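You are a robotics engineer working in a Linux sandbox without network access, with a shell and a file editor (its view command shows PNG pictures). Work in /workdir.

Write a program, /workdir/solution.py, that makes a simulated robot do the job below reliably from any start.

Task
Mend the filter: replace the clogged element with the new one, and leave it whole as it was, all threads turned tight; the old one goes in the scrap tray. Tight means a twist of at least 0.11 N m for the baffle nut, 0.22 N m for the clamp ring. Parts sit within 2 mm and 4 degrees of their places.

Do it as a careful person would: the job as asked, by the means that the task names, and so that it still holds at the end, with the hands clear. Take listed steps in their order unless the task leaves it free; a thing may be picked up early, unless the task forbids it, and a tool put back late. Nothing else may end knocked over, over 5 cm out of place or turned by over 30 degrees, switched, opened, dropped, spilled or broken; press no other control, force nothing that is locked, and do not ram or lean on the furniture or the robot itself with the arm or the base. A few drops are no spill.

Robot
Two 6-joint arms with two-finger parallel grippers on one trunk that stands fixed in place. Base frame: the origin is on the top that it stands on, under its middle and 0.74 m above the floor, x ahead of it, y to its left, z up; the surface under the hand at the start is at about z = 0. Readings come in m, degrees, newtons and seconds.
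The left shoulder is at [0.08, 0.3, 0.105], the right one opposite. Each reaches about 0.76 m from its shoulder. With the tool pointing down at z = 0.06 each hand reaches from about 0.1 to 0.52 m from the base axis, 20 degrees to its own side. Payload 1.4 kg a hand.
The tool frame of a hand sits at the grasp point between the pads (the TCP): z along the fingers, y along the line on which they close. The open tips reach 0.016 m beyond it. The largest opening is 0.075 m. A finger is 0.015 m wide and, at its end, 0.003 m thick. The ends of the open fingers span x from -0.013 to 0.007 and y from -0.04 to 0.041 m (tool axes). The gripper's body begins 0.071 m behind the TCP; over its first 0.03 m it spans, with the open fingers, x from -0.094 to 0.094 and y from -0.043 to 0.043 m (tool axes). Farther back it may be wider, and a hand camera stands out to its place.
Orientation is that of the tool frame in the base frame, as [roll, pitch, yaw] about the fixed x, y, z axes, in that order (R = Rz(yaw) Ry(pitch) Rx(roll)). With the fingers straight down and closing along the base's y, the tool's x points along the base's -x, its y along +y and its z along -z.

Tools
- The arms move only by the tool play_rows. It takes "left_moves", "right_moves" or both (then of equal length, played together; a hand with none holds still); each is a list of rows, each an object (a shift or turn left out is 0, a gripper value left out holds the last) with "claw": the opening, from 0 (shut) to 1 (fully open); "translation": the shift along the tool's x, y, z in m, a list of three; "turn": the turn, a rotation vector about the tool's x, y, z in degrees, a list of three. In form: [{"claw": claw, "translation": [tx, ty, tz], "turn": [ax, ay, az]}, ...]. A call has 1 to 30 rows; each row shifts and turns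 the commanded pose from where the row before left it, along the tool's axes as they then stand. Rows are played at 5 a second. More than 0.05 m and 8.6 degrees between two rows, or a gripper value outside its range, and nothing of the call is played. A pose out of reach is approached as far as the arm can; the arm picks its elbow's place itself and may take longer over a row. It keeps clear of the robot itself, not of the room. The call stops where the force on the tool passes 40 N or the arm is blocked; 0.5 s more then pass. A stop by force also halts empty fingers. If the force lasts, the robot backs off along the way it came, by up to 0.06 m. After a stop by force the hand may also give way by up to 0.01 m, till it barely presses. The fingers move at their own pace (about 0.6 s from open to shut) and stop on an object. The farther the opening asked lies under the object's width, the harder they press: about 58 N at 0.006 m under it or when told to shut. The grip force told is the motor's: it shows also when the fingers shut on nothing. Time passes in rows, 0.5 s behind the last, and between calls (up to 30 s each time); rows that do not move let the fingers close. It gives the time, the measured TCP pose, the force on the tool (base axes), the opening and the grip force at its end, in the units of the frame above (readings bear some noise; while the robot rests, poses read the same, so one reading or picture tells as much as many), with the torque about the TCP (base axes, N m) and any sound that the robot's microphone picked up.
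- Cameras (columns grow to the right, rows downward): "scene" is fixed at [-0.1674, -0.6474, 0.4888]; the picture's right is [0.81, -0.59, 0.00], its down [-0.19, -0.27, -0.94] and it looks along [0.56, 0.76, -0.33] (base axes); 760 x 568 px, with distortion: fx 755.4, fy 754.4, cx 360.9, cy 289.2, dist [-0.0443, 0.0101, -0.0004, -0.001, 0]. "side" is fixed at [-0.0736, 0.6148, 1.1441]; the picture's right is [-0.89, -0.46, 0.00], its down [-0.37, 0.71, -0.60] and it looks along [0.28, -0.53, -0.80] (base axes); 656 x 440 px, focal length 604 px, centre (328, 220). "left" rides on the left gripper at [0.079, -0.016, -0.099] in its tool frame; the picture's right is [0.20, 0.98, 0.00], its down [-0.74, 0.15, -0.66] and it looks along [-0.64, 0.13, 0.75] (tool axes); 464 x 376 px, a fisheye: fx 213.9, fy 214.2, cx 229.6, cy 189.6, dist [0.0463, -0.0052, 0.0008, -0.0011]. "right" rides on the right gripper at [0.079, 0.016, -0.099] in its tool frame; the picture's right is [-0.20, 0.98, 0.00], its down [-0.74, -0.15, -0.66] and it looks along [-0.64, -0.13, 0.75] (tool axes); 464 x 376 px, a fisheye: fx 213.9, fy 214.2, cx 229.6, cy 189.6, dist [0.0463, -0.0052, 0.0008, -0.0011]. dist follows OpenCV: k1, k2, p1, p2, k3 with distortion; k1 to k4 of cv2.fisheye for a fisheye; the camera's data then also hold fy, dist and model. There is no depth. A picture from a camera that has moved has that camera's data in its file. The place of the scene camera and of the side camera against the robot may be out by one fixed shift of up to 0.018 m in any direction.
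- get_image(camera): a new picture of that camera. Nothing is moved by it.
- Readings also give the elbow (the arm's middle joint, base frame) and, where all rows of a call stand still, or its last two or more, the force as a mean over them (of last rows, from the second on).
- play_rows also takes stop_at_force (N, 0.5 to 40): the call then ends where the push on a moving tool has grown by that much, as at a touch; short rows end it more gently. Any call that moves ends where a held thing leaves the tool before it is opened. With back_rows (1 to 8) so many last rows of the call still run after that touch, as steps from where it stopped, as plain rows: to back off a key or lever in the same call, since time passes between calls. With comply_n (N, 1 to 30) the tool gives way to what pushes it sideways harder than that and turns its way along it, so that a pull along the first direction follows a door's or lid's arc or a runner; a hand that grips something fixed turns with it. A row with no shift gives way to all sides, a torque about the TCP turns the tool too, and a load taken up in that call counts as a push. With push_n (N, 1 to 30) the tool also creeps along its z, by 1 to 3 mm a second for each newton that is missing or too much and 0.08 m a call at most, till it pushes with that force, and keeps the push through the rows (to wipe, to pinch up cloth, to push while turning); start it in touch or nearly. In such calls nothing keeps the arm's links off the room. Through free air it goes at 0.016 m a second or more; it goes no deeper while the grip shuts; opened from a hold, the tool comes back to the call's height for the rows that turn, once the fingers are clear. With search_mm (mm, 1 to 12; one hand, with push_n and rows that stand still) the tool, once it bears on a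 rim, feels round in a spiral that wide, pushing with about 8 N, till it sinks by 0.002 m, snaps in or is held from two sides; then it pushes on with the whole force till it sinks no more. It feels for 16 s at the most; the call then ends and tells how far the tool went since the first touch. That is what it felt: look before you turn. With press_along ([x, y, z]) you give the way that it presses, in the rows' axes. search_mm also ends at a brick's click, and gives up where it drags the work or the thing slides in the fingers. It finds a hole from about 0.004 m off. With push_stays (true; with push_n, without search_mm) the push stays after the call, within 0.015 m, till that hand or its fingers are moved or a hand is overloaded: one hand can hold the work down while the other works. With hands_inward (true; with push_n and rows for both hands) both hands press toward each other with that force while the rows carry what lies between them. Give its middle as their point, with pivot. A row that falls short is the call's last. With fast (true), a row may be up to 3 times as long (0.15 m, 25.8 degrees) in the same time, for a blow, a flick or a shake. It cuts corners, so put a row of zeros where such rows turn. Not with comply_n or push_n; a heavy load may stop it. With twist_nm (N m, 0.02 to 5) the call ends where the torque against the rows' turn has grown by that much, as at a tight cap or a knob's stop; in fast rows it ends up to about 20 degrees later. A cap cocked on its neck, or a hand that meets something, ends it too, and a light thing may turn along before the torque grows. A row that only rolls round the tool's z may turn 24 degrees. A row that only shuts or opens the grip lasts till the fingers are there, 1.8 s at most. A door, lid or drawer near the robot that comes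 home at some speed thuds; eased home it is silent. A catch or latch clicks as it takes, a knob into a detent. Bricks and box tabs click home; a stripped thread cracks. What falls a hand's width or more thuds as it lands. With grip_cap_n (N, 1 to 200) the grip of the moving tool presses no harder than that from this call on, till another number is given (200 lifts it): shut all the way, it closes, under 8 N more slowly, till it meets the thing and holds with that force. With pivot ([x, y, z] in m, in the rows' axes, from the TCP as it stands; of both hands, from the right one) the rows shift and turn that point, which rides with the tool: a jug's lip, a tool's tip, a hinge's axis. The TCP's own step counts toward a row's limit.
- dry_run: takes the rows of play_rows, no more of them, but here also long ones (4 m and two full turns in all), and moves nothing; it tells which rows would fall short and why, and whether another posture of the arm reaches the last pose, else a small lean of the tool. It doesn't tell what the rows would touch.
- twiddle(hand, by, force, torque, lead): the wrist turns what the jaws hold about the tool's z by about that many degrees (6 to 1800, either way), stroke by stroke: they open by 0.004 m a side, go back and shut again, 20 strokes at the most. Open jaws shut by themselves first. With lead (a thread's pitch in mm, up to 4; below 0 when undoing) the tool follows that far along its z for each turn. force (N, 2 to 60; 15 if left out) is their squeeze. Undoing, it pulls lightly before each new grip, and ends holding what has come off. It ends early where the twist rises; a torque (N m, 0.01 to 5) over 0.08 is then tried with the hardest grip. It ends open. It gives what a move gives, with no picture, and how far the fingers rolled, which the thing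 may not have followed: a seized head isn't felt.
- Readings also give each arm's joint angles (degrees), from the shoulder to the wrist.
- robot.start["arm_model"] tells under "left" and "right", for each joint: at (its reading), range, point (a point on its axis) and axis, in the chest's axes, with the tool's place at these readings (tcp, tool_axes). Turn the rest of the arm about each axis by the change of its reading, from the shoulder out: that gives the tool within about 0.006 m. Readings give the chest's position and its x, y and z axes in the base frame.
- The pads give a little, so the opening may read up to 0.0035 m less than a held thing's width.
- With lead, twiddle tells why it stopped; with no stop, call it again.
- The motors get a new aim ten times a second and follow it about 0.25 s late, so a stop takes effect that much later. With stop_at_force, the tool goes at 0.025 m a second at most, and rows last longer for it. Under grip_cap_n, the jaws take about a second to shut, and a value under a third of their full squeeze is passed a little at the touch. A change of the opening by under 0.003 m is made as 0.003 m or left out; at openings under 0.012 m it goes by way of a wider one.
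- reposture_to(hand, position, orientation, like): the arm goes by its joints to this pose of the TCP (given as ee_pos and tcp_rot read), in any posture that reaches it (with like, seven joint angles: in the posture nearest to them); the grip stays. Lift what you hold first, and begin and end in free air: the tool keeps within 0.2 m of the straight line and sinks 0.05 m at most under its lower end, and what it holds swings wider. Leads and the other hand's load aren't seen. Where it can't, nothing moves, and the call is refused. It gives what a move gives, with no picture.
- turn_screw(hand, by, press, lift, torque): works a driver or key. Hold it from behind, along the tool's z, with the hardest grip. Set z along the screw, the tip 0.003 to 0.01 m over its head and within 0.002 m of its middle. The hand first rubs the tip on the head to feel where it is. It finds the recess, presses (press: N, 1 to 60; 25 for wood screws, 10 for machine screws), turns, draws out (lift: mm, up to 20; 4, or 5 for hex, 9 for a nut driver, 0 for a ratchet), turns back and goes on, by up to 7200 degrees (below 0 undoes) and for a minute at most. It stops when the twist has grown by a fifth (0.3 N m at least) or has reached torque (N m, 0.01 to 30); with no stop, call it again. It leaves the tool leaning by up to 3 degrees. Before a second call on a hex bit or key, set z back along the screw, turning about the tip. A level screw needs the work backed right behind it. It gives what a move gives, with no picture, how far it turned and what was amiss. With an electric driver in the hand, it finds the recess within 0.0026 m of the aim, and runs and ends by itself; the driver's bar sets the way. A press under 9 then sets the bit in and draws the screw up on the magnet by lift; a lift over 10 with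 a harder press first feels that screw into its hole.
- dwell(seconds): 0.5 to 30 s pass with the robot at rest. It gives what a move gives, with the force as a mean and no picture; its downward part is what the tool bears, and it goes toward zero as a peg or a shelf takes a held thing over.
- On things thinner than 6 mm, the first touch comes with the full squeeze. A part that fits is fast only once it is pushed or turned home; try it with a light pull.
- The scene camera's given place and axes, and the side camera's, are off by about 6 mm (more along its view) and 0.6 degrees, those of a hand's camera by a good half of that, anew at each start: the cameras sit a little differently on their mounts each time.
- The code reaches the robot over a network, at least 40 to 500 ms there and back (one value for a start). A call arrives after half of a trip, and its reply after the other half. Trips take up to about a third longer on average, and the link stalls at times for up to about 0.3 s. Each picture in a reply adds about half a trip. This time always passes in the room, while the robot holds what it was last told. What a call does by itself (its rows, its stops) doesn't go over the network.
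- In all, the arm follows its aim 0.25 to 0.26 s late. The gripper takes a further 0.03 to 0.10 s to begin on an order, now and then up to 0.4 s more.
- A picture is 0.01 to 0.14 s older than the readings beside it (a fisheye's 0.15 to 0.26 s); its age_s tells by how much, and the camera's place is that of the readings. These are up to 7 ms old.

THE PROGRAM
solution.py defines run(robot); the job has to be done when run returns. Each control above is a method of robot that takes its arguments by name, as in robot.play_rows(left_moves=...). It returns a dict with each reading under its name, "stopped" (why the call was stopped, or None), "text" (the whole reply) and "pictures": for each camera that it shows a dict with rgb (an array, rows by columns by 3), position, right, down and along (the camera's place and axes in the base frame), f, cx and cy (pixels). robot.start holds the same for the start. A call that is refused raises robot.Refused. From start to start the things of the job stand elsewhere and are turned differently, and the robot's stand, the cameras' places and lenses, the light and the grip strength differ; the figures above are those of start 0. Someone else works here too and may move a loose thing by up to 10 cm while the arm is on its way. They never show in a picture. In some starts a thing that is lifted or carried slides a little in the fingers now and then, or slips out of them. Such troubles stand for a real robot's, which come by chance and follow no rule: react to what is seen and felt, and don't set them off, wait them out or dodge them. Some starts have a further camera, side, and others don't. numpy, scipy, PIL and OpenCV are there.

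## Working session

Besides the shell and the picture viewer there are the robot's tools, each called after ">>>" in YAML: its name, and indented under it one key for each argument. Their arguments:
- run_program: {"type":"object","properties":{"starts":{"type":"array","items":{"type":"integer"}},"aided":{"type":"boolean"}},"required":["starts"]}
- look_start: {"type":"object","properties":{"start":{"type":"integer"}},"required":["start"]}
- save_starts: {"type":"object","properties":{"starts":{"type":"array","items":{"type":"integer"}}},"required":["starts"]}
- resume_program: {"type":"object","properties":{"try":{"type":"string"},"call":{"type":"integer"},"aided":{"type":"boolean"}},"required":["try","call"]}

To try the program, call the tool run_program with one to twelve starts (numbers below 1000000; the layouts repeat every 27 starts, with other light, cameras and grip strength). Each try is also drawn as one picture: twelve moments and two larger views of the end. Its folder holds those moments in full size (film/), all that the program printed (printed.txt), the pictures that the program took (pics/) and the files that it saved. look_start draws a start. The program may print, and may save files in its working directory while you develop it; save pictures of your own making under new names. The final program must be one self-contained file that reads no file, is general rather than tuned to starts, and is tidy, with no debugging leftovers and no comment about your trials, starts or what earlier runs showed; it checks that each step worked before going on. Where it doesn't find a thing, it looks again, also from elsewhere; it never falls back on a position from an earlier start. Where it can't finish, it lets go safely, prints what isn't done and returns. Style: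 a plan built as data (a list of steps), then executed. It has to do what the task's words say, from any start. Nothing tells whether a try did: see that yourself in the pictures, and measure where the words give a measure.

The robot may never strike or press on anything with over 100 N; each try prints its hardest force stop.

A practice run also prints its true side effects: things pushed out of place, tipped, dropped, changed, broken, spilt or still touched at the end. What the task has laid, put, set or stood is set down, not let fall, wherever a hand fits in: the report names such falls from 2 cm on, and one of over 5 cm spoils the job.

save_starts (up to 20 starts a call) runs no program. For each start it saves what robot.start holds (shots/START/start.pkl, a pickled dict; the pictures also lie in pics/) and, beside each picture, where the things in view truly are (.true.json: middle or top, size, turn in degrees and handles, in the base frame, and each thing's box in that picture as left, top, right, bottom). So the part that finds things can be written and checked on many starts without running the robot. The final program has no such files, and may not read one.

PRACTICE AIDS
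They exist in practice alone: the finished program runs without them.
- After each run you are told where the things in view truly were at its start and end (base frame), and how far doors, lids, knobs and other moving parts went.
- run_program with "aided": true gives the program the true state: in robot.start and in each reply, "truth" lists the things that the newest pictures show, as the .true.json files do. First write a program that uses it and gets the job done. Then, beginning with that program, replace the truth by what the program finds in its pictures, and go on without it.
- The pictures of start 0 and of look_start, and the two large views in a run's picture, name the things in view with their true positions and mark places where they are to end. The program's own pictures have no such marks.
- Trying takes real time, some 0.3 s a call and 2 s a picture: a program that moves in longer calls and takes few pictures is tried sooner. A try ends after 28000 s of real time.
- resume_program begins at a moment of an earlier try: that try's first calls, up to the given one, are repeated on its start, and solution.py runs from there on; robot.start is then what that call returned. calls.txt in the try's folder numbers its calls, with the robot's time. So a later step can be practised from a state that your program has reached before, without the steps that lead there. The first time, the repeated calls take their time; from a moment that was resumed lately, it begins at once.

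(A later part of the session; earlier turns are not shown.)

```bash
cd /workdir; cat src/30_arm.py src/40_bench.py
```

```text
JOINTS = [0, 1, 3, 4, 5, 6]
FRICTION = np.array([0.41, 0.93, 0.88, 0.63, 0.77, 0.86])
DROOP = np.array([0.0, -0.27, -0.21, 0.0, 0.0, 0.0])
SAG = np.array([0.0, 0.11, 0.22, 0.45, 0.0, 0.0])
BACKLASH = np.array([0.1, 0.03, 0.03, 0.05, 0.1, 0.15])
SLOP = np.array([0.07, 0.05, 0.05, 0.13, 0.13, 0.15])
# The arm's errors: joint zeros (6), sag of the three pitch joints (3), base shift (3), camera mount (6), backlash (6).
ERROR_SPREAD = np.r_[4, 1.5, 1.5, 3, 3, 3, 0.05, 0.08, 0.2, 15, 15, 1.0, 5, 5, 5, 1.5, 1.5, 1.5, [0.08] * 6]


class Trouble(Exception):
    """A step can't go on as it is."""


class Dropped(Trouble):
    """The held part has left the fingers."""


class Chain:
    """The arm as its motors read it."""

    def __init__(self, start, side):
        model, chest = start["arm_model"][side], np.array(start["chest position"])
        self.home = np.array(model["at"])[JOINTS]
        self.range = np.array(model["range"])[JOINTS]
        self.points = np.array(model["point"])[JOINTS] + chest
        self.axes = unit(np.array(model["axis"])[JOINTS])
        self.tool = Frame(np.array(model["tcp"]) + chest, Rotation.from_matrix(np.array(model["tool_axes"]).T).as_matrix())

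    def links(self, q):
        R, t, axes, points = np.eye(3), np.zeros(3), [], []
        for axis, point, angle in zip(self.axes, self.points, q - self.home):
            axes.append(R @ axis)
            points.append(R @ point + t)
            R = R @ turn(axis * angle)
            t = points[-1] - R @ point
        return Frame(t, R) @ self.tool, np.array(axes), np.array(points)

    def pose(self, q):
        return self.links(q)[0]

    def solve(self, frame, seed):
        q = np.array(seed, float)
        for _ in range(30):
            tool, axes, points = self.links(q)
            miss = np.r_[frame.p - tool.p, np.radians(turn_of(frame.R @ tool.R.T))]
            if norm(miss) < 2e-5:
                return q
            slope = np.vstack([np.cross(axes, tool.p - points).T, axes.T])
            step = np.degrees(np.linalg.solve(slope.T @ slope + 1e-6 * np.eye(6), slope.T @ miss))
            q += step / max(1, np.abs(step).max() / 25)
        return None

    def allows(self, q, margin):
        return q is not None and bool(np.all(q > self.range[:, 0] + margin) and np.all(q < self.range[:, 1] - margin))

    def weight(self, q):
        """Gravity's rough torque on each joint."""
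        tool, axes, points = self.links(q)
        masses = np.array([0, 1.2, 1.0, 0.5, 0, 0.9])
        middles = np.array([points[0], points[1:3].mean(0), points[2:4].mean(0), points[4], points[4],
                            tool.place([-0.04, 0, -0.12])])
        mass, moment = np.cumsum(masses[::-1])[::-1], np.cumsum((masses[:, None] * middles)[::-1], 0)[::-1]
        return (np.cross(moment - mass[:, None] * points, -9.8 * UP) * axes).sum(1)


class Arm:
    """One arm, calibrated by its camera. All frames that it takes and gives are true ones."""

    def __init__(self, robot, side):
        self.robot, self.side = robot, side
        self.chain = Chain(robot.start, side)
        self.inward = -np.sign(self.chain.points[0, 1])
        self.errors, self.slop = np.zeros(len(ERROR_SPREAD)), np.zeros(6)
        self.band, self.droop = FRICTION.copy(), DROOP.copy()
        self.fixes, self.finger_fixes = [], []
        self.motors, self.flank = self.chain.home, np.zeros(6)
        self.command, self.aim_known, self.played, self.hold = None, False, 0, None
        self.read(robot.start)
        first = View(robot.start["pictures"][side])
        self.built_mount = self.chain.pose(self.motors).inverse() @ Frame(first.t, first.R)
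        self.note_fingers(first)
        self.resting = self.reach(self.stance(self.around(0.2, -10, 0.19), 12))

    def read(self, reply):
        self.reply = reply
        told = Frame(reply[self.side + "_ee_pos"],
                     Rotation.from_euler("xyz", reply[self.side + "_tcp_rot"], degrees=True).as_matrix())
        angles = np.array(reply[self.side + "_joint angles"])[JOINTS]
        exact = self.chain.solve(told, angles)
        self.track(angles if exact is None else exact)
        self.opening = reply[self.side + "_opening"]
        if self.hold and ("left the tool" in (reply["stopped"] or "") or self.opening < self.hold.part.width - 8 * MM):
            part, self.hold, self.aim_known = self.hold.part, None, False
            raise Dropped("the %s slipped out of the fingers" % part.name)
        return reply

    def track(self, motors):
        """Follow which flank of its gear each joint lies on (-1 to 1)."""
        self.flank = np.clip(self.flank + (motors - self.motors) / 0.15, -1, 1)
        self.motors = motors

    @property
    def shoulder(self):
        return (self.chain.points[0] + self.errors[9:12] * MM) * [1, 1, 0]

    @property
    def backlash(self):
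        return BACKLASH + self.errors[18:]

    @property
    def q(self):
        return self.motors - self.backlash * self.flank

    # Calibration

    def bent(self, q, errors, weight=None):
        weight = self.chain.weight(q) if weight is None else weight
        return q + errors[:6] + (SAG + np.r_[0, errors[6:9], 0, 0]) * weight

    def skeleton(self, q):
        """The tool's true frame and the true places of the joints."""
        tool, _, points = self.chain.links(self.bent(q, self.errors) + self.slop)
        return tool.shifted(self.errors[9:12] * MM), points + self.errors[9:12] * MM

    def pose(self, q=None):
        return self.skeleton(self.q if q is None else q)[0]

    def mount(self, errors=None):
        return nudged(self.built_mount, (self.errors if errors is None else errors)[12:18])

    def joints(self, frame, seed=None):
        """The readings at which the tool truly has this frame, or None."""
        seed = self.q if seed is None else seed
        true = self.chain.solve(frame.shifted(-self.errors[9:12] * MM), self.bent(seed, self.errors))
        if true is None:
            return None
        q = true - self.errors[:6]
        for _ in range(2):
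            q = q + true - self.slop - self.bent(q, self.errors)
        return q

    def note_fingers(self, view):
        stood = Frame(view.t, view.R)
        view.stand(self.built_mount)
        fix = fit_fingers(view, self.opening)
        view.stand(stood)
        if fix:
            self.finger_fixes.append(fix)
            self.calibrate()

    def camera_slope(self, q):
        """How the camera is nudged by a degree at each joint."""
        tool, axes, points = self.chain.links(self.bent(q, self.errors))
        return np.vstack([np.cross(axes, tool.place(self.mount().p) - points).T * np.radians(1) / MM, 4 * axes.T])

    def note_fix(self, camera, information):
        """Take a measured camera frame into the arm's model; what it leaves is the gears' present slop."""
        slope = self.camera_slope(self.q) * SLOP
        own = np.linalg.inv(4 * information + 1e-4 * np.eye(6)) + 0.15 ** 2 * np.eye(6)
        trust = np.linalg.inv(own + slope @ slope.T)
        self.fixes.append((self.motors, self.flank, self.chain.weight(self.q), camera, np.linalg.cholesky(trust).T))
        self.slop = np.zeros(6)
        self.calibrate()
        self.slop = SLOP * (slope.T @ trust @ gap(camera, self.pose() @ self.mount()))

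    def calibrate(self):
        def residual(errors):
            mount = self.mount(errors)
            parts = [errors / ERROR_SPREAD]
            for camera, information in self.finger_fixes:
                parts.append(np.linalg.cholesky(information + 1e-6 * np.eye(6)).T @ gap(camera, mount))
            for motors, flank, weight, camera, root in self.fixes:
                q = motors - (BACKLASH + errors[18:]) * flank
                tool = self.chain.pose(self.bent(q, errors, weight)).shifted(errors[9:12] * MM)
                parts.append(root @ gap(camera, tool @ mount))
            return np.concatenate(parts)

        for _ in range(3 if len(self.fixes) < 6 else 1):
            error, slope = jacobian(residual, self.errors, 1e-3)
            self.errors = self.errors - np.linalg.lstsq(slope, error, rcond=None)[0]

    def look(self):
        self.read(self.robot.dwell(seconds=0.5))
        view = View(self.robot.get_image(camera=self.side)["pictures"][self.side])
        tool = self.pose()
        view.stand(tool @ self.mount())
        view.hand = [tool.place(solid) for solid in fingers(FINGER_BULK, self.opening) + [PALM]]
        view.load = [(tool @ self.hold.frame).place(self.hold.part.points)] if self.hold else []
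        return view

    # Motion

    def relax(self):
        """Aim the motors at where the arm is, so that the aim is known and nothing is strained."""
        command = self.motors + self.droop
        aim = self.chain.pose(command)
        try:
            self.read(self.robot.reposture_to(
                hand=self.side, position=aim.p.tolist(), like=np.insert(command, 2, 0).tolist(),
                orientation=Rotation.from_matrix(aim.R).as_euler("xyz", degrees=True).tolist()))
            self.command, self.aim_known, self.played = command, True, 0
        except self.robot.Refused:
            self.command = self.command if self.aim_known else command

    def rows(self, commands):
        rows, last = [], self.command
        for command in commands:
            before, after = self.chain.pose(last), self.chain.pose(command)
            count = int(max(norm(after.p - before.p) / 0.045, norm(turn_of(after.R @ before.R.T)) / 8.3)) + 1
            for k in range(1, count + 1):
                after = self.chain.pose(last + (command - last) * k / count)
                step = before.inverse() @ after
                rows.append(({"translation": step.p.tolist(), "turn": turn_of(step.R).tolist()}, last + (command - last) * k / count))
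                before = after
            last = command
        return rows

    def lead(self, path):
        """The aims that take the joints through these readings, each led by its friction.

        Also gives the way that each joint goes last, and where it turns to go that way.
        """
        if not self.aim_known:
            self.relax()
        commands, command, at, way, turned = [], self.command, self.q, np.zeros(6), self.motors
        for q in path:
            moves = np.abs(q - at) > 0.08
            turned = np.where(moves & (np.sign(q - at) == -way), at + way * self.backlash, turned)
            way = np.where(moves, np.sign(q - at), way)
            command = np.where(moves, q + way * (self.band + self.backlash) + self.droop, command)
            command = np.clip(command, self.chain.range[:, 0] + 0.8, self.chain.range[:, 1] - 0.8)
            at = np.where(moves, q, at)
            commands.append(command)
        return commands, way, turned

    def follow(self, path, free=True):
        """Take the joints through these readings. A free move, which touches nothing, comes to rest and teaches the friction."""
        if free and self.played > 80:
            self.relax()
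        commands, way, turned = self.lead(path)
        start, flank, rows = self.motors, self.flank, self.rows(commands + commands[-1:] * (3 if free else 1))
        self.played += len(rows)
        for k in range(0, len(rows), 30):
            self.command = rows[k:k + 30][-1][1]
            reply = self.read(self.robot.play_rows(**{self.side + "_moves": [row for row, _ in rows[k:k + 30]]}))
            if reply["stopped"] or "out of reach" in reply["text"]:
                self.aim_known = False
                raise Trouble("the %s arm was held up (%s)" % (self.side, reply["stopped"] or "out of reach"))
        self.flank = np.clip(np.clip(flank + (turned - start) / 0.15, -1, 1) + (self.motors - turned) / 0.15, -1, 1)
        if free and self.aim_known:
            if np.abs(self.q - path[-1]).max() > 3:
                self.aim_known = False
                raise Trouble("the %s arm fell short of its aim" % self.side)
            surprise = np.clip(self.command - self.motors - way * self.band - self.droop, -0.8, 0.8)
            surprise *= way * (self.motors - turned) > 0.5
            self.droop += 0.2 * surprise
            self.band = np.clip(self.band + 0.12 * way * surprise, 0.6 * FRICTION, 1.8 * FRICTION)

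    def may_follow(self, path):
        """Ask the robot whether it would keep clear of itself on this path."""
        commands = self.lead(path)[0]
        marks = np.unique(np.linspace(0, len(path) - 1, 28).round().astype(int))
        frames = [self.chain.pose(q) for q in [self.command] + [commands[k] for k in marks]]
        steps = [before.inverse() @ after for before, after in zip(frames, frames[1:])]
        rows = [{"translation": step.p.tolist(), "turn": turn_of(step.R).tolist()} for step in steps]
        return "every row is in reach" in self.robot.dry_run(**{self.side + "_moves": rows})["text"]

    def reach(self, frame, seed=None, margin=2.0):
        """The readings for a frame, with the elbow up and so far within the joints' ranges, or None."""
        if seed is None:
            heading = bearing(frame.p - self.shoulder)
            roll = wrap(heading - bearing(np.cross(frame.R[:, 1], UP)))
            seed = np.array([heading * self.inward, 25, 85, 60, 90, roll * self.inward])
        q = self.joints(frame, seed)
        return q if self.chain.allows(q, margin) else None

    def path_through(self, frames):
        path, q = [], self.q
        for frame in frames:
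            q = self.reach(frame, q, 0.5)
            if q is None:
                raise Trouble("a pose is out of the %s arm's reach" % self.side)
            path.append(q)
        return path

    def line(self, goal, step=0.006, free=True):
        here = self.pose()
        count = int(max(norm(goal.p - here.p) / step, norm(turn_of(goal.R @ here.R.T)) / 6)) + 1
        self.follow(self.path_through([here.toward(goal, k / count) for k in range(1, count + 1)]), free)

    def settle(self, goal, within=0.7 * MM):
        """Trim till the tool rests on the goal."""
        for _ in range(4):
            if norm(self.pose().p - goal.p) < within and norm(turn_of(self.pose().R @ goal.R.T)) < 1:
                break
            self.line(goal)

    def claw(self, opening, force=40):
        row = {"claw": float(np.clip(opening / OPEN, 0, 1))}
        self.read(self.robot.play_rows(**{self.side + "_moves": [row]}, grip_cap_n=force))

    def stance(self, point, lean=0.0, roll=0.0, offset=(0, 0, 0)):
        """The tool's frame when its own point at this offset lies on a point of the room.

        The fingers point down, lean away from the shoulder, and the whole is then rolled about the upright.
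        """
        R = about_z(bearing(point - self.shoulder) + roll) @ turn([0, -lean, 0]) @ TOOL_DOWN
        return Frame(point - R @ offset, R)

    def around(self, radius, heading, z):
        """A point so far from the shoulder, at a heading counted towards the other arm."""
        return self.shoulder + about_z(heading * self.inward) @ [radius, 0, z]


def finger_balls():
    """Spheres (x, y, z, radius) that fill the finger on the +y side of a shut gripper."""
    balls = []
    for z in (14.5, 8, 1, -7, -15, -24, -34, -45, -56):
        back, thick = np.interp(-z, [-16, 24, 62], [-5.6, -38, -84]), np.interp(-z, [-16, 24, 62], [3, 9, 22])
        balls += [[x, thick / 2, z, thick / 2] for x in np.linspace(back + thick / 3, 7 - thick / 3, int(2.5 - back / 12))]
    return np.array(balls) * MM


FINGER_BALLS = finger_balls()
HAND_BALLS = np.vstack([np.c_[box(np.linspace(-84, 2, 6), np.linspace(-55, 55, 7), [-73, -88]), [11] * 84],
                        [[-44, 0, -120, 40], [-44, 0, -155, 40], [15, 0, -122, 14], [45, 0, -115, 14]]]) * MM


class Solid:
    """A box of these half sizes, or a cylinder about z of this radius and half height."""

    def __init__(self, frame, *half):
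        self.frame, self.half = frame, np.array(half, float)

    def distance(self, points):
        local = self.frame.local(points)
        if len(self.half) == 2:
            local = np.stack([np.hypot(local[..., 0], local[..., 1]), local[..., 2]], -1)
        out = np.abs(local) - self.half
        return np.linalg.norm(np.maximum(out, 0), axis=-1) + np.minimum(out.max(-1), 0)

    def corners(self):
        if len(self.half) == 2:
            return self.frame.place(lathe([(self.half[0], s * self.half[1]) for s in (-1, 1)], 16))
        return self.frame.place(box(*[(-h, h) for h in self.half]))


def solids_on(frame, shapes):
    """Solids from (middle, half sizes) in mm, in a frame."""
    return [Solid(frame @ Frame(np.array(middle) * MM), *np.array(half) * MM) for middle, half in shapes]


def from_line(points, start, end):
    share = np.clip((points - start) @ (end - start) / norm(end - start) ** 2, 0, 1)
    return np.linalg.norm(points - start - share[..., None] * (end - start), axis=-1)


def hand_balls(arm, opening):
    """Spheres that fill the hand, in the tool's frame."""
    camera = [np.r_[arm.built_mount.p + [5 * MM, 0, -7 * MM], 22 * MM]]
    return np.vstack([(FINGER_BALLS + [0, opening / 2, 0, 0]) * [1, side, 1, 1] for side in (-1, 1)] + [HAND_BALLS, camera])


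def between(start, goal):
    count = int(np.abs((goal - start) / [3.5, 3.5, 3.5, 5, 5, 6]).max()) + 1
    return [start + (goal - start) * k / count for k in range(1, count + 1)]


def ladder(arm, q, top=0.25):
    """Readings on the way straight up. The hand leans out where it can't reach otherwise."""
    tool, path = arm.pose(q), [q]
    across = np.cross(unit((tool.p - arm.shoulder) * [1, 1, 0]), UP)
    while tool.p[2] < top:
        for tilt in range(0, 13, 3):
            above = tool.shifted(0.012 * UP).turned(tilt * across)
            q = arm.reach(above, path[-1])
            if q is not None:
                break
        else:
            break
        tool = above
        path.append(q)
    return path


class Hold:
    """A part in the fingers: its middle in the tool's frame, and the tool's lean at which it has the tilt wanted."""

    def __init__(self, part, middle, lean, tilt=0.0):
        self.part, self.middle, self.lean, self.tilt = part, middle, lean, tilt

    @property
    def frame(self):
        return Frame(self.middle, (turn([0, -self.lean - self.tilt, 0]) @ TOOL_DOWN).T)

    def stance(self, arm, point, roll):
        return arm.stance(point, self.lean, roll, self.middle)


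def hold_of(part, tool, frame, tilt=0.0):
    axis = frame.R[:, 2] @ tool.R
    angle = float(np.degrees(np.arctan2(-axis[0], -axis[2])))
    if part in (OLD, NEW):
        angle = wrap(2 * angle) / 2
    return Hold(part, tool.local(frame.p), angle - np.copysign(tilt, angle), np.copysign(tilt, angle))


HEAD = [((0, 0, 24), (33, 31, 21)), ((0, 0, 23), (11, 64, 11)), ((0, 0, 51), (25, 6)), ((0, 0, 79), (4, 22))]
WHOLE_FILTER = [((0, 0, 95), (30, 52))]
LEAFLET_STAND = [((335, 0, 51), (120, 232, 51))]
TRAY_WALLS = [((s * 64, 0, 15), (2, 50, 15)) for s in (-1, 1)] + [((0, s * 49, 15), (65, 2, 15)) for s in (-1, 1)]
TRUNK_FOOT = [((-90, 0, 22), (56, 22)), ((-90, 0, 65), (46, 22))]
MARGIN = 12 * MM


class Bench:
    """What is known of the bench: the filter's site, the tray, and the frame of each part that isn't held."""

    def __init__(self, arms):
        self.arms, self.site, self.tray, self.places = arms, None, None, {}

    def axis(self, z):
        return self.site.p + z * UP

    def between_shoulders(self):
        return np.mean([arm.shoulder for arm in self.arms], 0)

    def is_lost(self, part):
        return part not in self.places and not any(arm.hold and arm.hold.part is part for arm in self.arms)

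    def floors(self):
        plate = solids_on(self.site, [((0, 0, 1.5), (50, 75, 1.5))]) if self.site else []
        return plate + (solids_on(self.tray, [((0, 0, 2), (65, 50, 2))]) if self.tray else [])

    def solids(self, skip=()):
        solids = solids_on(Frame(self.between_shoulders()), TRUNK_FOOT)
        solids += [Solid(Frame(arm.shoulder + 0.06 * UP), 0.045, 0.06) for arm in self.arms]
        if self.site:
            solids += solids_on(self.site, HEAD + LEAFLET_STAND)
            solids.append(Solid(self.site @ Frame([0.326, 0, 0.234], turn([0, 36, 0])), 0.012, 0.215, 0.17))
            if any(self.is_lost(part) for part in (BOWL, NUT, OLD, NEW)):
                solids += solids_on(self.site, WHOLE_FILTER)
        if self.tray:
            solids += solids_on(self.tray, TRAY_WALLS)
        return solids + self.loose(skip)

    def loose(self, skip):
        return [solid for part, frame in self.places.items() if part not in skip for solid in solids_on(frame, part.shapes)]

    def gaps(self, arm, path, opening, hold=None, skip=()):
        """At each reading of a path, the arm's least gap to the things about it, and to what they stand on.

        The other arm is taken to be at rest.
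        """
        own = hand_balls(arm, opening)
        if hold:
            own = np.vstack([own, np.c_[hold.frame.place(hold.part.points), np.zeros(len(hold.part.points))]])
        trunk = self.between_shoulders() + [[-0.09, 0, 0], [-0.16, 0, 0.4]]
        other = self.arms[arm is self.arms[0]]
        far_tool, far = other.skeleton(other.resting)
        bars = [(*trunk, 0.048), (far[1], far[2], 0.05), (far[2], far[3], 0.05), (far[3], far_tool.place([-0.02, 0, -0.05]), 0.11)]
        balls, selves = [], []
        for q in path:
            tool, joints = arm.skeleton(q)
            hand = tool.place(own[:, :3])
            selves.append(min((from_line(hand, *ends) - own[:, 3]).min() for ends in ((arm.shoulder, joints[1]), joints[1:3])))
            balls.append(np.vstack([hand, np.linspace(joints[2], joints[3], 6), joints[4]]))
        balls, radii = np.array(balls), np.r_[own[:, 3], [0.04] * 7]
        things = [solid.distance(balls) for solid in self.solids(skip)] + [from_line(balls, a, b) - r for a, b, r in bars]
        floors = [solid.distance(balls) for solid in self.floors()] + [balls[..., 2]]
        return (np.minimum((np.min(things, 0) - radii).min(1), np.array(selves) - 0.048),
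                (np.min(floors, 0) - radii - 7 * MM * (radii > 6 * MM)).min(1))

    def route(self, arm, goal, opening):
        """The lowest clear path to these readings: up, across and down. None if there is none."""
        def gaps(path):
            return self.gaps(arm, path, opening, arm.hold)

        def clear_part(rungs):
            things = gaps(rungs)[0]
            blocked = np.flatnonzero(things < min(things[0], 4 * MM) - 2 * MM)
            return rungs[:blocked[0]] if len(blocked) else rungs

        up, down = (clear_part(ladder(arm, q)) for q in (arm.q, goal))
        heights = [[arm.pose(q).p[2] for q in rungs] for rungs in (up, down)]
        tucked = arm.reach(arm.stance(arm.around(0.22, (arm.q[0] + goal[0]) / 2, 0.22), 20))
        for vias in ([], [tucked]):
            for z in np.arange(min(heights[0][0], heights[1][0]), 0.26, 0.012):
                i, j = (min(np.searchsorted(h, z), len(h) - 1) for h in heights)
                marks = [up[i]] + vias + [down[j]]
                across = [up[i]] + [q for a, b in zip(marks, marks[1:]) for q in between(a, b)]
                if np.min(gaps(across)) > MARGIN:
                    return up[1:i + 1] + across + down[j::-1]
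        return None
```

```bash
cd /workdir; sed -n 1,330p src/50_job.py
```

```text
class Thread:
    """A threaded part and how the hand turns it: in strokes between two rolls, going round the filter's axis.

    rolls: the strokes' ends and, between them, the roll at which the hand comes in. They count towards the other arm.
    step, twist: the last turning is done in steps of so many degrees, till the twist has grown by so many N m.
    """

    def __init__(self, part, pitch, turns, lean, rolls, offset, step, twist):
        self.part, self.pitch, self.turns, self.rolls, self.step, self.twist = part, pitch * MM, turns, rolls, step, twist
        self.hold = Hold(part, np.array(offset) * MM, lean)
        self.loose = part.home + self.pitch * turns


RING_THREAD = Thread(RING, 2, 3, -18, (-130, -90, -45), (-1, 0, 11), 6, 0.55)
NUT_THREAD = Thread(NUT, 1, 6, 4, (-100, 90, 100), (0, 0, 10), 8, 0.3)


class Goal:
    """Where a part's middle is to go, at what tilt, from how far above, and the arms and rolls that may bring it there."""

    def __init__(self, point, over, arms, tilt=0, rolls=(0, 30, -30, 60, -60, 90, -90, 120, -120, 150, -150, 180)):
        self.point, self.over, self.arms, self.tilt, self.rolls = point, over, arms, tilt, rolls


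UPRIGHT = 12
PULL = 14 * MM
# Where a hand looks round from: radius, heading, height, lean.
LOOKOUTS = [(0.22, heading, 0.2, 14) for heading in (75, 40, 5)]
FURTHER_LOOKOUTS = [(radius, heading, 0.19, 14) for radius in (0.3, 0.18) for heading in (-30, 0, 25, 50, 75, 95)]


class Job:
    def __init__(self, robot):
        self.robot, self.arms = robot, [Arm(robot, side) for side in ("right", "left")]
        self.bench = Bench(self.arms)
        self.main = self.active = self.arms[0]

    # Moving and looking

    def lookout(self, arm, radius, heading, z, lean, roll=0):
        return arm.stance(arm.around(radius, heading, z), lean, roll * arm.inward)

    def go(self, arm, goal, opening):
        path = None if goal is None else self.bench.route(arm, goal, opening)
        if path is None or not arm.may_follow(path):
            return False
        arm.follow(path)
        return True

    def rest(self, arm):
        if np.abs(arm.q - arm.resting).max() > 5 and not self.go(arm, arm.resting, arm.opening):
            raise Trouble("the %s arm finds no clear way back" % arm.side)

    def try_travel(self, arm, frame, opening=None):
        """Put the other arm at rest and go there by a clear path, if there is one."""
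        self.rest(self.arms[arm is self.arms[0]])
        self.active = arm
        if opening and arm.opening < opening - 3 * MM:
            arm.claw(opening)
        if not self.go(arm, arm.reach(frame), arm.opening):
            return False
        if opening and arm.opening > opening + 3 * MM:
            arm.claw(opening)
        return True

    def travel(self, arm, frame, opening=None):
        if not self.try_travel(arm, frame, opening):
            raise Trouble("the %s arm finds no clear way" % arm.side)

    def look(self, arm):
        """A picture from the hand. Where it shows the filter's plate, that trues the arm up."""
        view = arm.look()
        if len(arm.fixes) < 2:
            seen = find_plate(view)
            if seen is None:
                return view
            self.bench.site = self.bench.site or seen
            view.stand(self.bench.site @ seen.inverse() @ Frame(view.t, view.R))
        fix = fit_plate(view, self.bench.site, (9, 5, 2.5, 2) if len(arm.fixes) < 4 else (4, 2.5, 2))
        if fix:
            arm.note_fix(*fix)
        view.stand(arm.pose() @ arm.mount())
        return view

    def rides(self, part, frame):
        """Whether this is the upright bowl with the ring round its foot."""
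        return part is BOWL and RING not in self.bench.places and tilt_of(frame) < UPRIGHT

    def trace(self, view, part, guess, least=0.2):
        """A part that rests on the bench near a guess, or None."""
        looks = [DRAIN, RING_STANDING] if self.rides(part, guess) else part.looks
        frame, share = best_fit([view], looks, (guess, shift_looks([view], looks, guess, 14)), (4, 4, 0.5, 0, 0, 4), (5, 3, 2))
        return frame if share > 0.5 and contrast([view], looks, frame)[0] > least else None

    def hints(self, view, part, z):
        """Points at this height where a view shows the part's colour and nothing else is known to be."""
        others = [solid.corners() for solid in self.bench.solids([part])]
        points = [view.on_level(pixel, z) for pixel in patches(view, part.looks[0])]
        return [point for point in points if min(norm(point - arm.shoulder) for arm in self.arms) < 0.43
                and not view.covered(point[None], others, 0.01)[0]]

    def spot(self, view, part):
        """A part that stands upright anywhere on the bench, or None."""
        middle = part.looks[0].middle
        seen = (self.trace(view, part, Frame(point - middle), 0.4) for point in self.hints(view, part, part.half + middle[2]))
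        return next(filter(None, seen), None)

    def examine(self, parts, near):
        """Look at the bench round a point from several sides, and note those of the parts that lie there anyhow."""
        views = []
        for arm in sorted(self.arms, key=lambda arm: norm(near - arm.shoulder)):
            away = (near - arm.shoulder)[:2]
            place = np.clip(norm(away), 0.2, 0.33), bearing(away) * arm.inward
            for roll in (0, 70, -70) if len(views) < 2 else ():
                if any(self.try_travel(arm, self.lookout(arm, *place, z, 12, roll), OPEN) for z in (0.13, 0.16, 0.19)):
                    views.append(self.look(arm))
        for part in parts:
            if part not in self.bench.places:
                solids = solids_on(self.bench.site, HEAD[:2] + LEAFLET_STAND) + self.bench.loose(parts)
                points = [point for point in meeting_points(views, part.looks[0])
                          if min(solid.distance(point) for solid in solids) > 2 * MM]
                points.sort(key=lambda point: norm(point - near))
                frame = self.on_axis(views, part) or find_pose(views, part, points[:4])
                if frame is not None:
                    self.bench.places[part] = frame
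        return all(part in self.bench.places for part in parts)

    def on_axis(self, views, part):
        """The frame of a part that two or more views show sitting on the filter, or None."""
        heights = [self.sight(view, part, part.stages[-1]) for view in views]
        heights = [z for z in heights if z is not None and z > part.home - 2.5 * MM]
        return Frame(self.bench.axis(np.mean(heights))) if len(heights) > 1 and np.ptp(heights) < 4 * MM else None

    def note_tray(self, view, least):
        tray, share = find_tray(view, self.bench.tray)
        if share > least:
            self.bench.tray = tray
        return share

    def search(self, found):
        """Look round with either hand till found(view) is true."""
        for lookouts in (LOOKOUTS, FURTHER_LOOKOUTS):
            for arm in sorted(self.arms, key=lambda arm: arm is not self.main):
                for lookout in lookouts:
                    if self.try_travel(arm, self.lookout(arm, *lookout)) and found(self.look(arm)):
                        return True
        return False

    def locate(self, part):
        """A part's frame. One that is lost is sought under the hand first, and then all over the bench."""
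        parts, tried = [BOWL, RING] if part is BOWL else [part], [self.active.pose().p * [1, 1, 0]]

        def found(view):
            for point in [point for one in parts if one not in self.bench.places for point in self.hints(view, one, 0.02)]:
                if len(tried) < 12 and min(norm(point - before) for before in tried) > 0.07:
                    tried.append(point)
                    if self.examine(parts, point):
                        return True
            return False

        if part not in self.bench.places and not self.examine(parts, tried[0]) and not self.search(found):
            raise Trouble("the %s is nowhere to be seen" % next(one.name for one in parts if one not in self.bench.places))
        return self.bench.places[part]

    def find_tray(self):
        if not self.search(lambda view: self.note_tray(view, 0.3) > 0.3):
            raise Trouble("the scrap tray is nowhere to be seen")

    # Getting to know the bench

    def draw_back(self):
        for arm in self.arms:
            arm.follow(between(arm.q, arm.resting))

    def calibrate(self, arm):
        """Find the filter with this hand and look at its plate from several sides."""
        for heading in (45, 70, 20, 95):
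            if not arm.fixes:
                arm.follow(between(arm.q, arm.reach(self.lookout(arm, 0.22, heading, 0.2, 14))))
                view = self.look(arm)
        if not arm.fixes:
            raise Trouble("the %s hand doesn't find the filter" % arm.side)
        for part in (RING, BOWL, NUT, OLD):
            self.bench.places[part] = Frame(self.bench.axis(part.home))
        for most, aside, z, lean, roll in ((0.26, 0, 0.2, 14, 0), (0.29, -18, 0.19, 12, 25), (0.36, 0, 0.19, 16, 70),
                                           (0.36, 0, 0.18, 16, 0), (0.36, 0, 0.19, 16, -70)):
            away = self.bench.site.p - arm.shoulder
            if self.try_travel(arm, self.lookout(arm, min(most, norm(away)), bearing(away) * arm.inward + aside, z, lean, roll)):
                view = self.look(arm)
                if len(arm.finger_fixes) < 3:
                    arm.note_fingers(view)
        if len(arm.fixes) < 4:
            raise Trouble("the %s hand sees too little of the filter" % arm.side)

    def survey(self):
        tray_share = 0.3
        for arm in self.arms:
            self.rest(self.arms[arm is self.arms[0]])
            self.calibrate(arm)
            for lookout in LOOKOUTS:
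                if self.try_travel(arm, self.lookout(arm, *lookout)):
                    view = self.look(arm)
                    tray_share = max(tray_share, self.note_tray(view, tray_share))
                    frame, known = self.spot(view, NEW), self.bench.places.get(NEW)
                    if frame is not None and (known is None or norm(frame.p - view.t) < 0.35):
                        self.bench.places[NEW] = frame
        self.main = min(self.arms, key=lambda arm: norm(self.bench.site.p - arm.shoulder) - 0.02 * arm.inward)
        self.locate(NEW)
        if self.bench.tray is None:
            self.find_tray()

    # Taking and setting down

    def on_filter(self, frame):
        return norm((frame.p - self.bench.site.p)[:2]) < 0.015

    def landing(self, arm, hold, goal):
        """The roll at which the arm can best set a held part on its goal, or None."""
        best = 3 * MM, None
        for roll in goal.rolls:
            path = [arm.reach(hold.stance(arm, goal.point + rise * UP, roll)) for rise in (0, goal.over)]
            if not any(q is None for q in path):
                things, floors = self.bench.gaps(arm, path, hold.part.opening, skip=[hold.part])
                if min(things.min(), 8 * MM) > best[0] and floors.min() > -5 * MM:
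                    best = min(things.min(), 8 * MM), roll
        return best[1]

    def closings(self, arm, part, frame):
        """The tool's frames at which the fingers close on a part, in groups that hold it alike, each with a cost."""
        if tilt_of(frame) < UPRIGHT:
            return [[(2 * rank + 0.03 * abs(roll), arm.stance(frame.p + part.rise * UP, lean, roll)) for roll in range(-100, 101, 10)]
                    for rank, lean in enumerate(part.leans)]
        axis, groups = frame.R[:, 2], []
        headings = [range(0, 360, 20)] if tilt_of(frame) > 180 - UPRIGHT else [[bearing(axis)], [bearing(axis) + 180]]
        for alike, lean, (rank, spot), back in product(headings, range(-50, 56, 5), enumerate(part.spots), (0, 5, 10)):
            turns = [about_z(heading) @ turn([0, -lean, 0]) @ TOOL_DOWN for heading in alike]
            groups.append([(2 * rank + 0.3 * back + 0.003 * lean ** 2, Frame(frame.p + spot * axis - back * MM * R[:, 2], R)) for R in turns])
        return groups

    def grasps(self, part, frame, goal):
        """Ways to take a part from which it can be brought to the goal, as (arm, tool's frame), best first."""
        ways, skip = [], [part, RING] if part is BOWL and tilt_of(frame) < UPRIGHT else [part]
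        ground = min(0, frame.p[2] - part.rests_at(tilt_of(frame)) - 1 * MM)
        for arm in goal.arms:
            stretch = max(0.3, *(norm((point - arm.shoulder)[:2]) for point in (frame.p, goal.point)))
            for group in self.closings(arm, part, frame):
                hold, fit = hold_of(part, group[0][1], frame, goal.tilt), []
                for cost, tool in group if abs(hold.lean) < 66 else ():
                    path = [arm.reach(tool), arm.reach(self.hover(part, frame, tool))]
                    if all(q is not None for q in path):
                        things, floors = self.bench.gaps(arm, path, part.opening, skip=skip)
                        if things.min() > 2 * MM and floors.min() > ground:
                            fit.append((min(things.min() / MM, 25) - cost - 0.003 * hold.lean ** 2 - 60 * stretch, arm, tool))
                if fit and self.landing(arm, hold, goal) is not None:
                    ways += fit
        return [way[1:] for way in sorted(ways, key=lambda way: -way[0])]

    def hover(self, part, frame, tool):
        return tool.shifted((frame.place(part.points)[:, 2].max() + 0.03 - tool.p[2]) * UP)

    def approach(self, part, frame, ways):
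        for arm, tool in ways[:30]:
            if self.try_travel(arm, self.hover(part, frame, tool), part.opening) and arm.may_follow(arm.path_through([tool])):
                return arm, tool
        raise Trouble("no hand can get at the %s" % part.name)

    def confirm(self, arm, part):
        """Look for a part where it is thought to be, and note where it is. False if it isn't about there."""
        view, known = self.look(arm), self.bench.places[part]
        if self.on_filter(known):
            return True
        del self.bench.places[part]
        seen = self.trace(view, part, known) or tilt_of(known) < UPRIGHT and self.spot(view, part)
        if seen:
            self.bench.places[part] = seen
        elif part is BOWL:
            self.bench.places.pop(RING, None)
        return bool(seen) and norm(seen.p - known.p) < 0.01

    def grip(self, arm, part, force):
        arm.claw(0, force)
        if abs(arm.opening - part.width) > 4 * MM:
            arm.claw(part.opening)
            raise Trouble("the fingers missed the %s" % part.name)

    def holder(self, part):
        return next((arm for arm in self.arms if arm.hold and arm.hold.part is part), None)

    def pick(self, part, ways, tilt):
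        """Pick a part up in one of these ways, unless it turns out to be elsewhere."""
        planned = self.bench.places[part]
        arm, tool = self.approach(part, planned, ways)

        def aim(frame):
            return frame @ planned.inverse() @ tool if tilt_of(planned) > UPRIGHT else tool.shifted(frame.p - planned.p)

        if self.confirm(arm, part):
            frame = self.bench.places[part]
            arm.line(aim(frame))
            view = self.look(arm)
            if not self.on_filter(frame):
                frame = self.trace(view, part, frame) or frame
            arm.settle(aim(frame), 1.2 * MM)
            del self.bench.places[part]
            self.grip(arm, part, part.force)
            self.lift(arm, part, frame, tilt)

    def lift(self, arm, part, frame, tilt=0):
        """Take the gripped part over and draw it straight up."""
        tool, ring = arm.pose(), self.bench.places.get(RING)
        arm.hold = hold_of(part, tool, frame, tilt)
        arm.hold.middle[1] = 0
        if part is BOWL and ring and from_line(ring.p, *frame.place([-0.05 * UP, 0.05 * UP])) < 0.015:
            del self.bench.places[RING]
        rise = max(part.clear - frame.p[2], 0.005) if self.on_filter(frame) else 0.015
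        arm.line(tool.shifted(rise * UP))

    def take(self, part, goal):
        """Get a part into a hand that can bring it to the goal, by way of the bench where need be. Returns the arm."""
        for _ in range(8):
            if self.holder(part):
                return self.holder(part)
            frame = self.locate(part)
            ways = self.grasps(part, frame, goal) if tilt_of(frame) < UPRIGHT else []
            if ways:
                self.pick(part, ways, 0)
            else:
                self.set_aside(part)
        raise Trouble("the %s can't be taken up" % part.name)
```

```bash
cd /workdir; sed -n 331,700p src/50_job.py; cat src/60_plan.py
```

```text
    def refit(self, arm):
        """See how the part now sits in the fingers."""
        view, hold, tool = self.look(arm), arm.hold, arm.pose()
        looks = [DRAIN, RING_HANGING] if self.rides(hold.part, tool @ hold.frame) else hold.part.near
        seen, share = fit_looks([view], looks, tool @ hold.frame, (2, 0.5, 2, 0, 3, 0), (8, 4, 2.5, 2), tool.R)
        if share > 0.55:
            arm.hold = hold_of(hold.part, tool, seen, abs(hold.tilt))
        return view

    def carry(self, arm, goal):
        """Bring the held part over its goal. Returns the roll."""
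        roll = self.landing(arm, arm.hold, goal)
        if roll is None:
            raise Trouble("the %s can't be brought to its place" % arm.hold.part.name)
        self.travel(arm, arm.hold.stance(arm, goal.point + goal.over * UP, roll))
        return roll

    def release(self, arm, point):
        part, frame, arm.hold = arm.hold.part, arm.pose() @ arm.hold.frame, None
        self.bench.places[part] = Frame(point, frame.R) if tilt_of(frame) > 45 else Frame(point)
        arm.claw(part.opening)

    def set_down(self, arm, goal, roll):
        part, turned = arm.hold.part, arm.hold.tilt or abs(arm.hold.lean) > 38
        arm.line(arm.hold.stance(arm, goal.point + 0.008 * UP, roll))
        arm.line(arm.hold.stance(arm, goal.point - 0.002 * UP, roll), 0.003, free=False)
        self.release(arm, goal.point)
        arm.line(self.hover(part, self.bench.places[part], arm.pose()))
        if turned:
            del self.bench.places[part]
        else:
            self.confirm(arm, part)
        self.locate(part)

    def parkings(self, part, tilt):
        """Free places on the bench that are handy for the main arm, those near the filter first."""
        bench, goals = self.bench, []
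        points = np.array([self.main.around(radius, heading, part.rests_at(tilt)) for radius in np.arange(0.25, 0.34, 0.02)
                           for heading in range(-60, 100, 4)])
        points = points[solids_on(Frame(bench.between_shoulders()), TRUNK_FOOT)[0].distance(points * [1, 1, 0]) > 0.095]
        room = np.min([solid.distance(points) for solid in bench.solids([part]) + bench.floors()], 0)
        for loose in [frame for frame in (bench.tray, bench.places.get(NEW)) if frame and not self.on_filter(frame) and part is not NEW]:
            room = np.minimum(room, 0.55 * np.linalg.norm(points - loose.p, axis=1))
        merit = 6 * np.minimum(room, 0.1) - np.linalg.norm(points - bench.site.p, axis=1)
        for k in np.argsort(-merit):
            if room[k] > 0.04 and all(norm(points[k] - goal.point) > 0.05 for goal in goals):
                goals.append(Goal(points[k], 0.045, self.arms, tilt))
        return goals[:8]

    def set_aside(self, part):
        """Put a part on a free place of the bench, as near to upright as a hand can turn it."""
        for _ in range(4):
            if not self.holder(part):
                frame = self.locate(part)
                tilts = [tilt for tilt in (0, 10, 90, 102) if not tilt or tilt < tilt_of(frame) - 20]
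                options = ((self.grasps(part, frame, goal), tilt) for tilt in tilts for goal in self.parkings(part, tilt))
                self.pick(part, *next((option for option in options if option[0]), ([], 0)))
        arm = self.holder(part)
        goals = self.parkings(part, abs(arm.hold.tilt)) if arm else []
        goal = next((goal for goal in goals if self.landing(arm, arm.hold, goal) is not None), None)
        if goal is None:
            raise Trouble("the %s can't be set aside" % part.name)
        roll = self.carry(arm, goal)
        self.refit(arm)
        self.set_down(arm, goal, roll)

    def scrap(self, part):
        def goal():
            return Goal(self.bench.tray.p + (0.004 + part.half) * UP, 0.045, self.arms)

        arm = self.take(part, goal())
        for _ in range(4):
            aim = goal()
            roll = self.carry(arm, aim)
            if self.note_tray(self.refit(arm), 0.25) <= 0.25:
                self.find_tray()
            elif norm(goal().point - aim.point) < 0.012:
                self.set_down(arm, aim, roll)
                break
        if self.holder(part) or np.any(np.abs(self.bench.tray.local(self.bench.places[part].p)) > [0.055, 0.04, 0.03]):
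            raise Trouble("the %s isn't in the scrap tray" % part.name)

    # Putting parts on the filter

    def feel(self, arm, z, roll):
        """Lower the held part to this height on the filter's axis, circling where it comes to rest above that."""
        hold, axis = arm.hold, self.bench.axis(z - 3 * MM)

        def down():
            return arm.pose().place(hold.middle)[2] < z + 2.2 * MM

        if arm.pose().place(hold.middle)[2] > z + 0.02:
            arm.line(hold.stance(arm, axis + 0.013 * UP, roll), 0.005, free=False)
        arm.line(hold.stance(arm, axis, roll), 0.003, free=False)
        for radius in (1.2, 2.2, 3.2, 4.2):
            if not down():
                circle = [axis + about_z(angle) @ [radius * MM, 0, 0] for angle in range(0, 361, 30)]
                arm.follow(arm.path_through([hold.stance(arm, point, roll) for point in circle + [axis]]), free=False)
        return down()

    def insert(self, part, goal):
        """Bring a part on to the filter's axis and down as far as it goes. Returns the arm and its roll."""
        arm = self.take(part, goal)
        roll = self.carry(arm, goal)
        for _ in range(3):
            self.refit(arm)
            arm.settle(arm.hold.stance(arm, self.bench.axis(part.clear), roll))
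            if all(self.feel(arm, z, roll) for z in part.stages):
                return arm, roll
            arm.line(arm.hold.stance(arm, self.bench.axis(part.clear), roll))
        raise Trouble("the %s doesn't go down into its place" % part.name)

    def sight(self, view, part, z):
        """The height of a part on the filter's axis near this one, or None if the view doesn't show it there."""
        guesses = [Frame(self.bench.axis(z + rise * MM)) for rise in (0, 5, -5)]
        seen, share = best_fit([view], part.near, guesses, (0.4, 0.4, 4, 0, 0, 0), (6, 4, 2.5, 2))
        return seen.p[2] if share > 0.55 else None

    def measure(self, arm, part, z):
        """Note the height of a part on the filter's axis, looking from higher up where need be. None if it isn't seen."""
        for _ in range(3):
            seen = self.sight(self.look(arm), part, z)
            if seen is not None:
                self.bench.places[part] = Frame(self.bench.axis(seen))
                return seen
            arm.follow(ladder(arm, arm.q)[:3])
        return None

    def mount(self, part):
        seat = part.stages[-1]
        arm, _ = self.insert(part, Goal(self.bench.axis(seat), part.clear - seat, self.arms))
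        self.release(arm, self.bench.axis(seat))
        arm.line(arm.pose().shifted(0.02 * UP))
        z = self.measure(arm, part, seat)
        if z is None or z > seat + 2.5 * MM:
            raise Trouble("the %s doesn't sit in its place" % part.name)

    def mount_ring(self):
        """The ring has come along with the bowl, unless the two have fallen apart."""
        if RING in self.bench.places or self.measure(self.active, RING, RING_THREAD.loose) is None:
            self.mount(RING)
        self.bench.places[RING] = Frame(self.bench.axis(RING_THREAD.loose))

    # Threads

    def height(self, part):
        return self.bench.places[part].p[2]

    def orbit(self, hold, rolls, heights, free=False):
        arm, count = self.main, int(abs(rolls[1] - rolls[0]) / 7) + 2
        marks = np.linspace((rolls[0], heights[0]), (rolls[1], heights[1]), count)[1:]
        arm.follow(arm.path_through([hold.stance(arm, self.bench.axis(z), roll) for roll, z in marks]), free)

    def sweep(self, thread):
        """The roll at which the hand comes to a threaded part, and the two ends of the strokes that it can reach."""
        arm = self.main
        low, way_in, high = np.sort(np.array(thread.rolls) * arm.inward)

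        def reaches(roll, rise):
            heights = thread.part.home, thread.loose + rise
            return all(arm.reach(thread.hold.stance(arm, self.bench.axis(z), roll)) is not None for z in heights)

        def last(rolls):
            passed = takewhile(lambda roll: reaches(roll, 0.01), rolls)
            return next((roll for roll in list(passed)[::-1] if reaches(roll, PULL + 3 * MM)), way_in)

        low, high = last(np.arange(way_in, low - 1, -5)), last(np.arange(way_in, high + 1, 5))
        if high - low < 25:
            raise Trouble("the hand has no room to turn the %s" % thread.part.name)
        return way_in, low, high

    def enter(self, thread, undoing):
        """Bring the open fingers round a threaded part, ready for a stroke. Returns the strokes' ends."""
        arm, z = self.main, self.height(thread.part)
        way_in, low, high = self.sweep(thread)
        self.travel(arm, thread.hold.stance(arm, self.bench.axis(z + 0.01), way_in), thread.part.opening)
        self.look(arm)
        self.orbit(thread.hold, (way_in, low if undoing else high), (z + 0.01, z), free=True)
        self.look(arm)
        arm.settle(thread.hold.stance(arm, self.bench.axis(z), low if undoing else high))
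        return low, high

    def stroke(self, thread, start, end, press=0.0, hold=None):
        before = self.height(thread.part)
        after = np.clip(before + thread.pitch * (end - start) / 360, thread.part.home, thread.loose)
        self.orbit(hold or thread.hold, (start, end), (before - press, after - press))
        self.bench.places[thread.part] = Frame(self.bench.axis(after))

    def swing_back(self, thread, start, end):
        self.main.claw(thread.part.opening)
        self.orbit(thread.hold, (start, end), [self.height(thread.part)] * 2, free=True)

    def comes_off(self):
        """Pull lightly on the gripped part, and lower it again. True if it came along."""
        arm = self.main
        before = arm.pose()
        arm.line(before.shifted(PULL * UP), free=False)
        off = arm.pose().p[2] - before.p[2] > PULL / 2 and arm.reply[arm.side + "_contact_force"][2] > -8
        arm.line(before, free=False)
        return off

    def undo(self, thread):
        arm, part = self.main, thread.part
        low, high = self.enter(thread, undoing=True)
        for count in range(int(540 * thread.turns / (high - low))):
            self.grip(arm, part, 25 if count or self.height(part) > thread.loose - thread.pitch else 40)
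            turning = count or self.height(part) < thread.loose
            if turning:
                self.stroke(thread, low, high)
            if self.height(part) > thread.loose - thread.pitch / 4 and self.comes_off():
                self.bench.places[part] = Frame(self.bench.axis(thread.loose))
                return self.lift(arm, part, self.bench.places.pop(part)) if part is NUT else arm.claw(part.opening)
            if turning:
                self.swing_back(thread, high, low)
        self.measure(arm, part, part.home)
        raise Trouble("the %s doesn't come off its thread" % part.name)

    def start_nut(self):
        thread = NUT_THREAD
        low, high = self.sweep(thread)[1:]
        goal = Goal(self.bench.axis(thread.loose), NUT.clear - thread.loose, [self.main], rolls=(high - 10, high - 25))
        arm, roll = self.insert(NUT, goal)
        hold, arm.hold = arm.hold, None
        self.bench.places[NUT] = Frame(goal.point)
        self.stroke(thread, roll, low + 10, 3 * MM, hold)
        off = self.comes_off()
        arm.claw(NUT.opening)
        if off:
            self.bench.places[NUT] = Frame(goal.point)
            raise Trouble("the baffle nut doesn't catch its thread")

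    def start_ring(self):
        thread = RING_THREAD
        low, high = self.enter(thread, undoing=False)
        for count in range(10):
            self.grip(self.main, RING, 20)
            self.stroke(thread, high, low, 2 * MM)
            if count and not self.comes_off():
                return self.main.claw(RING.opening)
            if count:
                self.bench.places[RING] = Frame(self.bench.axis(thread.loose))
            self.swing_back(thread, low, high)
        raise Trouble("the clamp ring doesn't catch its thread")

    def tighten(self, thread):
        """Run a part down with a grip that slips before harm is done, then turn it on in steps till the twist is up."""
        arm, part = self.main, thread.part
        low, high = self.enter(thread, undoing=False)
        while (left := (self.height(part) - part.home) / thread.pitch * 360 - 40) > 15:
            end = max(low, high - left)
            self.grip(arm, part, 6)
            self.stroke(thread, high, end)
            self.swing_back(thread, end, high)
        idle = 0.25
        for _ in range(int(540 / (high - low))):
            self.grip(arm, part, 28)
            for roll in np.arange(high, low + thread.step - 1, -thread.step):
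                self.stroke(thread, roll, roll - thread.step)
                twist = arm.reply[arm.side + "_torque"][2]
                if twist > max(idle, 0.05) + thread.twist:
                    arm.claw(part.opening)
                    return arm.line(arm.pose().shifted(0.012 * UP))
                idle = min(idle, twist)
            self.swing_back(thread, roll - thread.step, high)
        raise Trouble("the %s doesn't come tight" % part.name)

    def check_seat(self, thread):
        part = thread.part
        z = self.measure(self.main, part, part.home)
        if z is None:
            raise Trouble("the %s isn't seen in its place" % part.name)
        if z > part.home + 2.5 * MM:
            self.tighten(thread)
            raise Trouble("the %s stood %.0f mm high" % (part.name, (z - part.home) / MM))

    # Trouble and the end

    def recover(self):
        """Get the hands free and up, setting down what they hold."""
        for arm in self.arms:
            if arm.hold:
                self.set_aside(arm.hold.part)
            if arm.reply[arm.side + "_finger_force"] > 2:
                arm.claw(arm.opening + 0.02)
            arm.follow(ladder(arm, arm.q, 0.14))

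    def withdraw(self):
        for arm in self.arms:
            self.rest(arm)


PLAN = [
    ("draw the hands back", Job.draw_back),
    ("find the filter, the scrap tray and the new element", Job.survey),
    ("undo the clamp ring", Job.undo, RING_THREAD),
    ("set the bowl and the ring aside", Job.set_aside, BOWL),
    ("undo the baffle nut", Job.undo, NUT_THREAD),
    ("set the baffle nut aside", Job.set_aside, NUT),
    ("put the clogged element in the scrap tray", Job.scrap, OLD),
    ("put the new element on the stem", Job.mount, NEW),
    ("start the baffle nut on its thread", Job.start_nut),
    ("tighten the baffle nut", Job.tighten, NUT_THREAD),
    ("see that the baffle nut is down", Job.check_seat, NUT_THREAD),
    ("put the bowl back", Job.mount, BOWL),
    ("have the clamp ring round the bowl", Job.mount_ring),
    ("start the clamp ring on its thread", Job.start_ring),
    ("tighten the clamp ring", Job.tighten, RING_THREAD),
    ("see that the clamp ring is down", Job.check_seat, RING_THREAD),
    ("take the hands clear", Job.withdraw),
]
ATTEMPTS = 6


def perform(job, words, action, *things):
    """Carry out one step, going on from what is then found if it meets trouble."""
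    for attempt in range(ATTEMPTS):
        try:
            if attempt:
                job.recover()
            action(job, *things)
            return True
        except (Trouble, job.robot.Refused) as trouble:
            print("Trying to %s: %s." % (words, trouble))
    return False


def run(robot):
    job = Job(robot)
    for number, step in enumerate(PLAN):
        if not perform(job, *step):
            perform(job, "let go", Job.recover)
            perform(job, *PLAN[-1])
            print("Not done: %s." % "; ".join(words for words, *_ in PLAN[number:-1] or PLAN[-1:]))
            return
    print("The filter is mended.")
```

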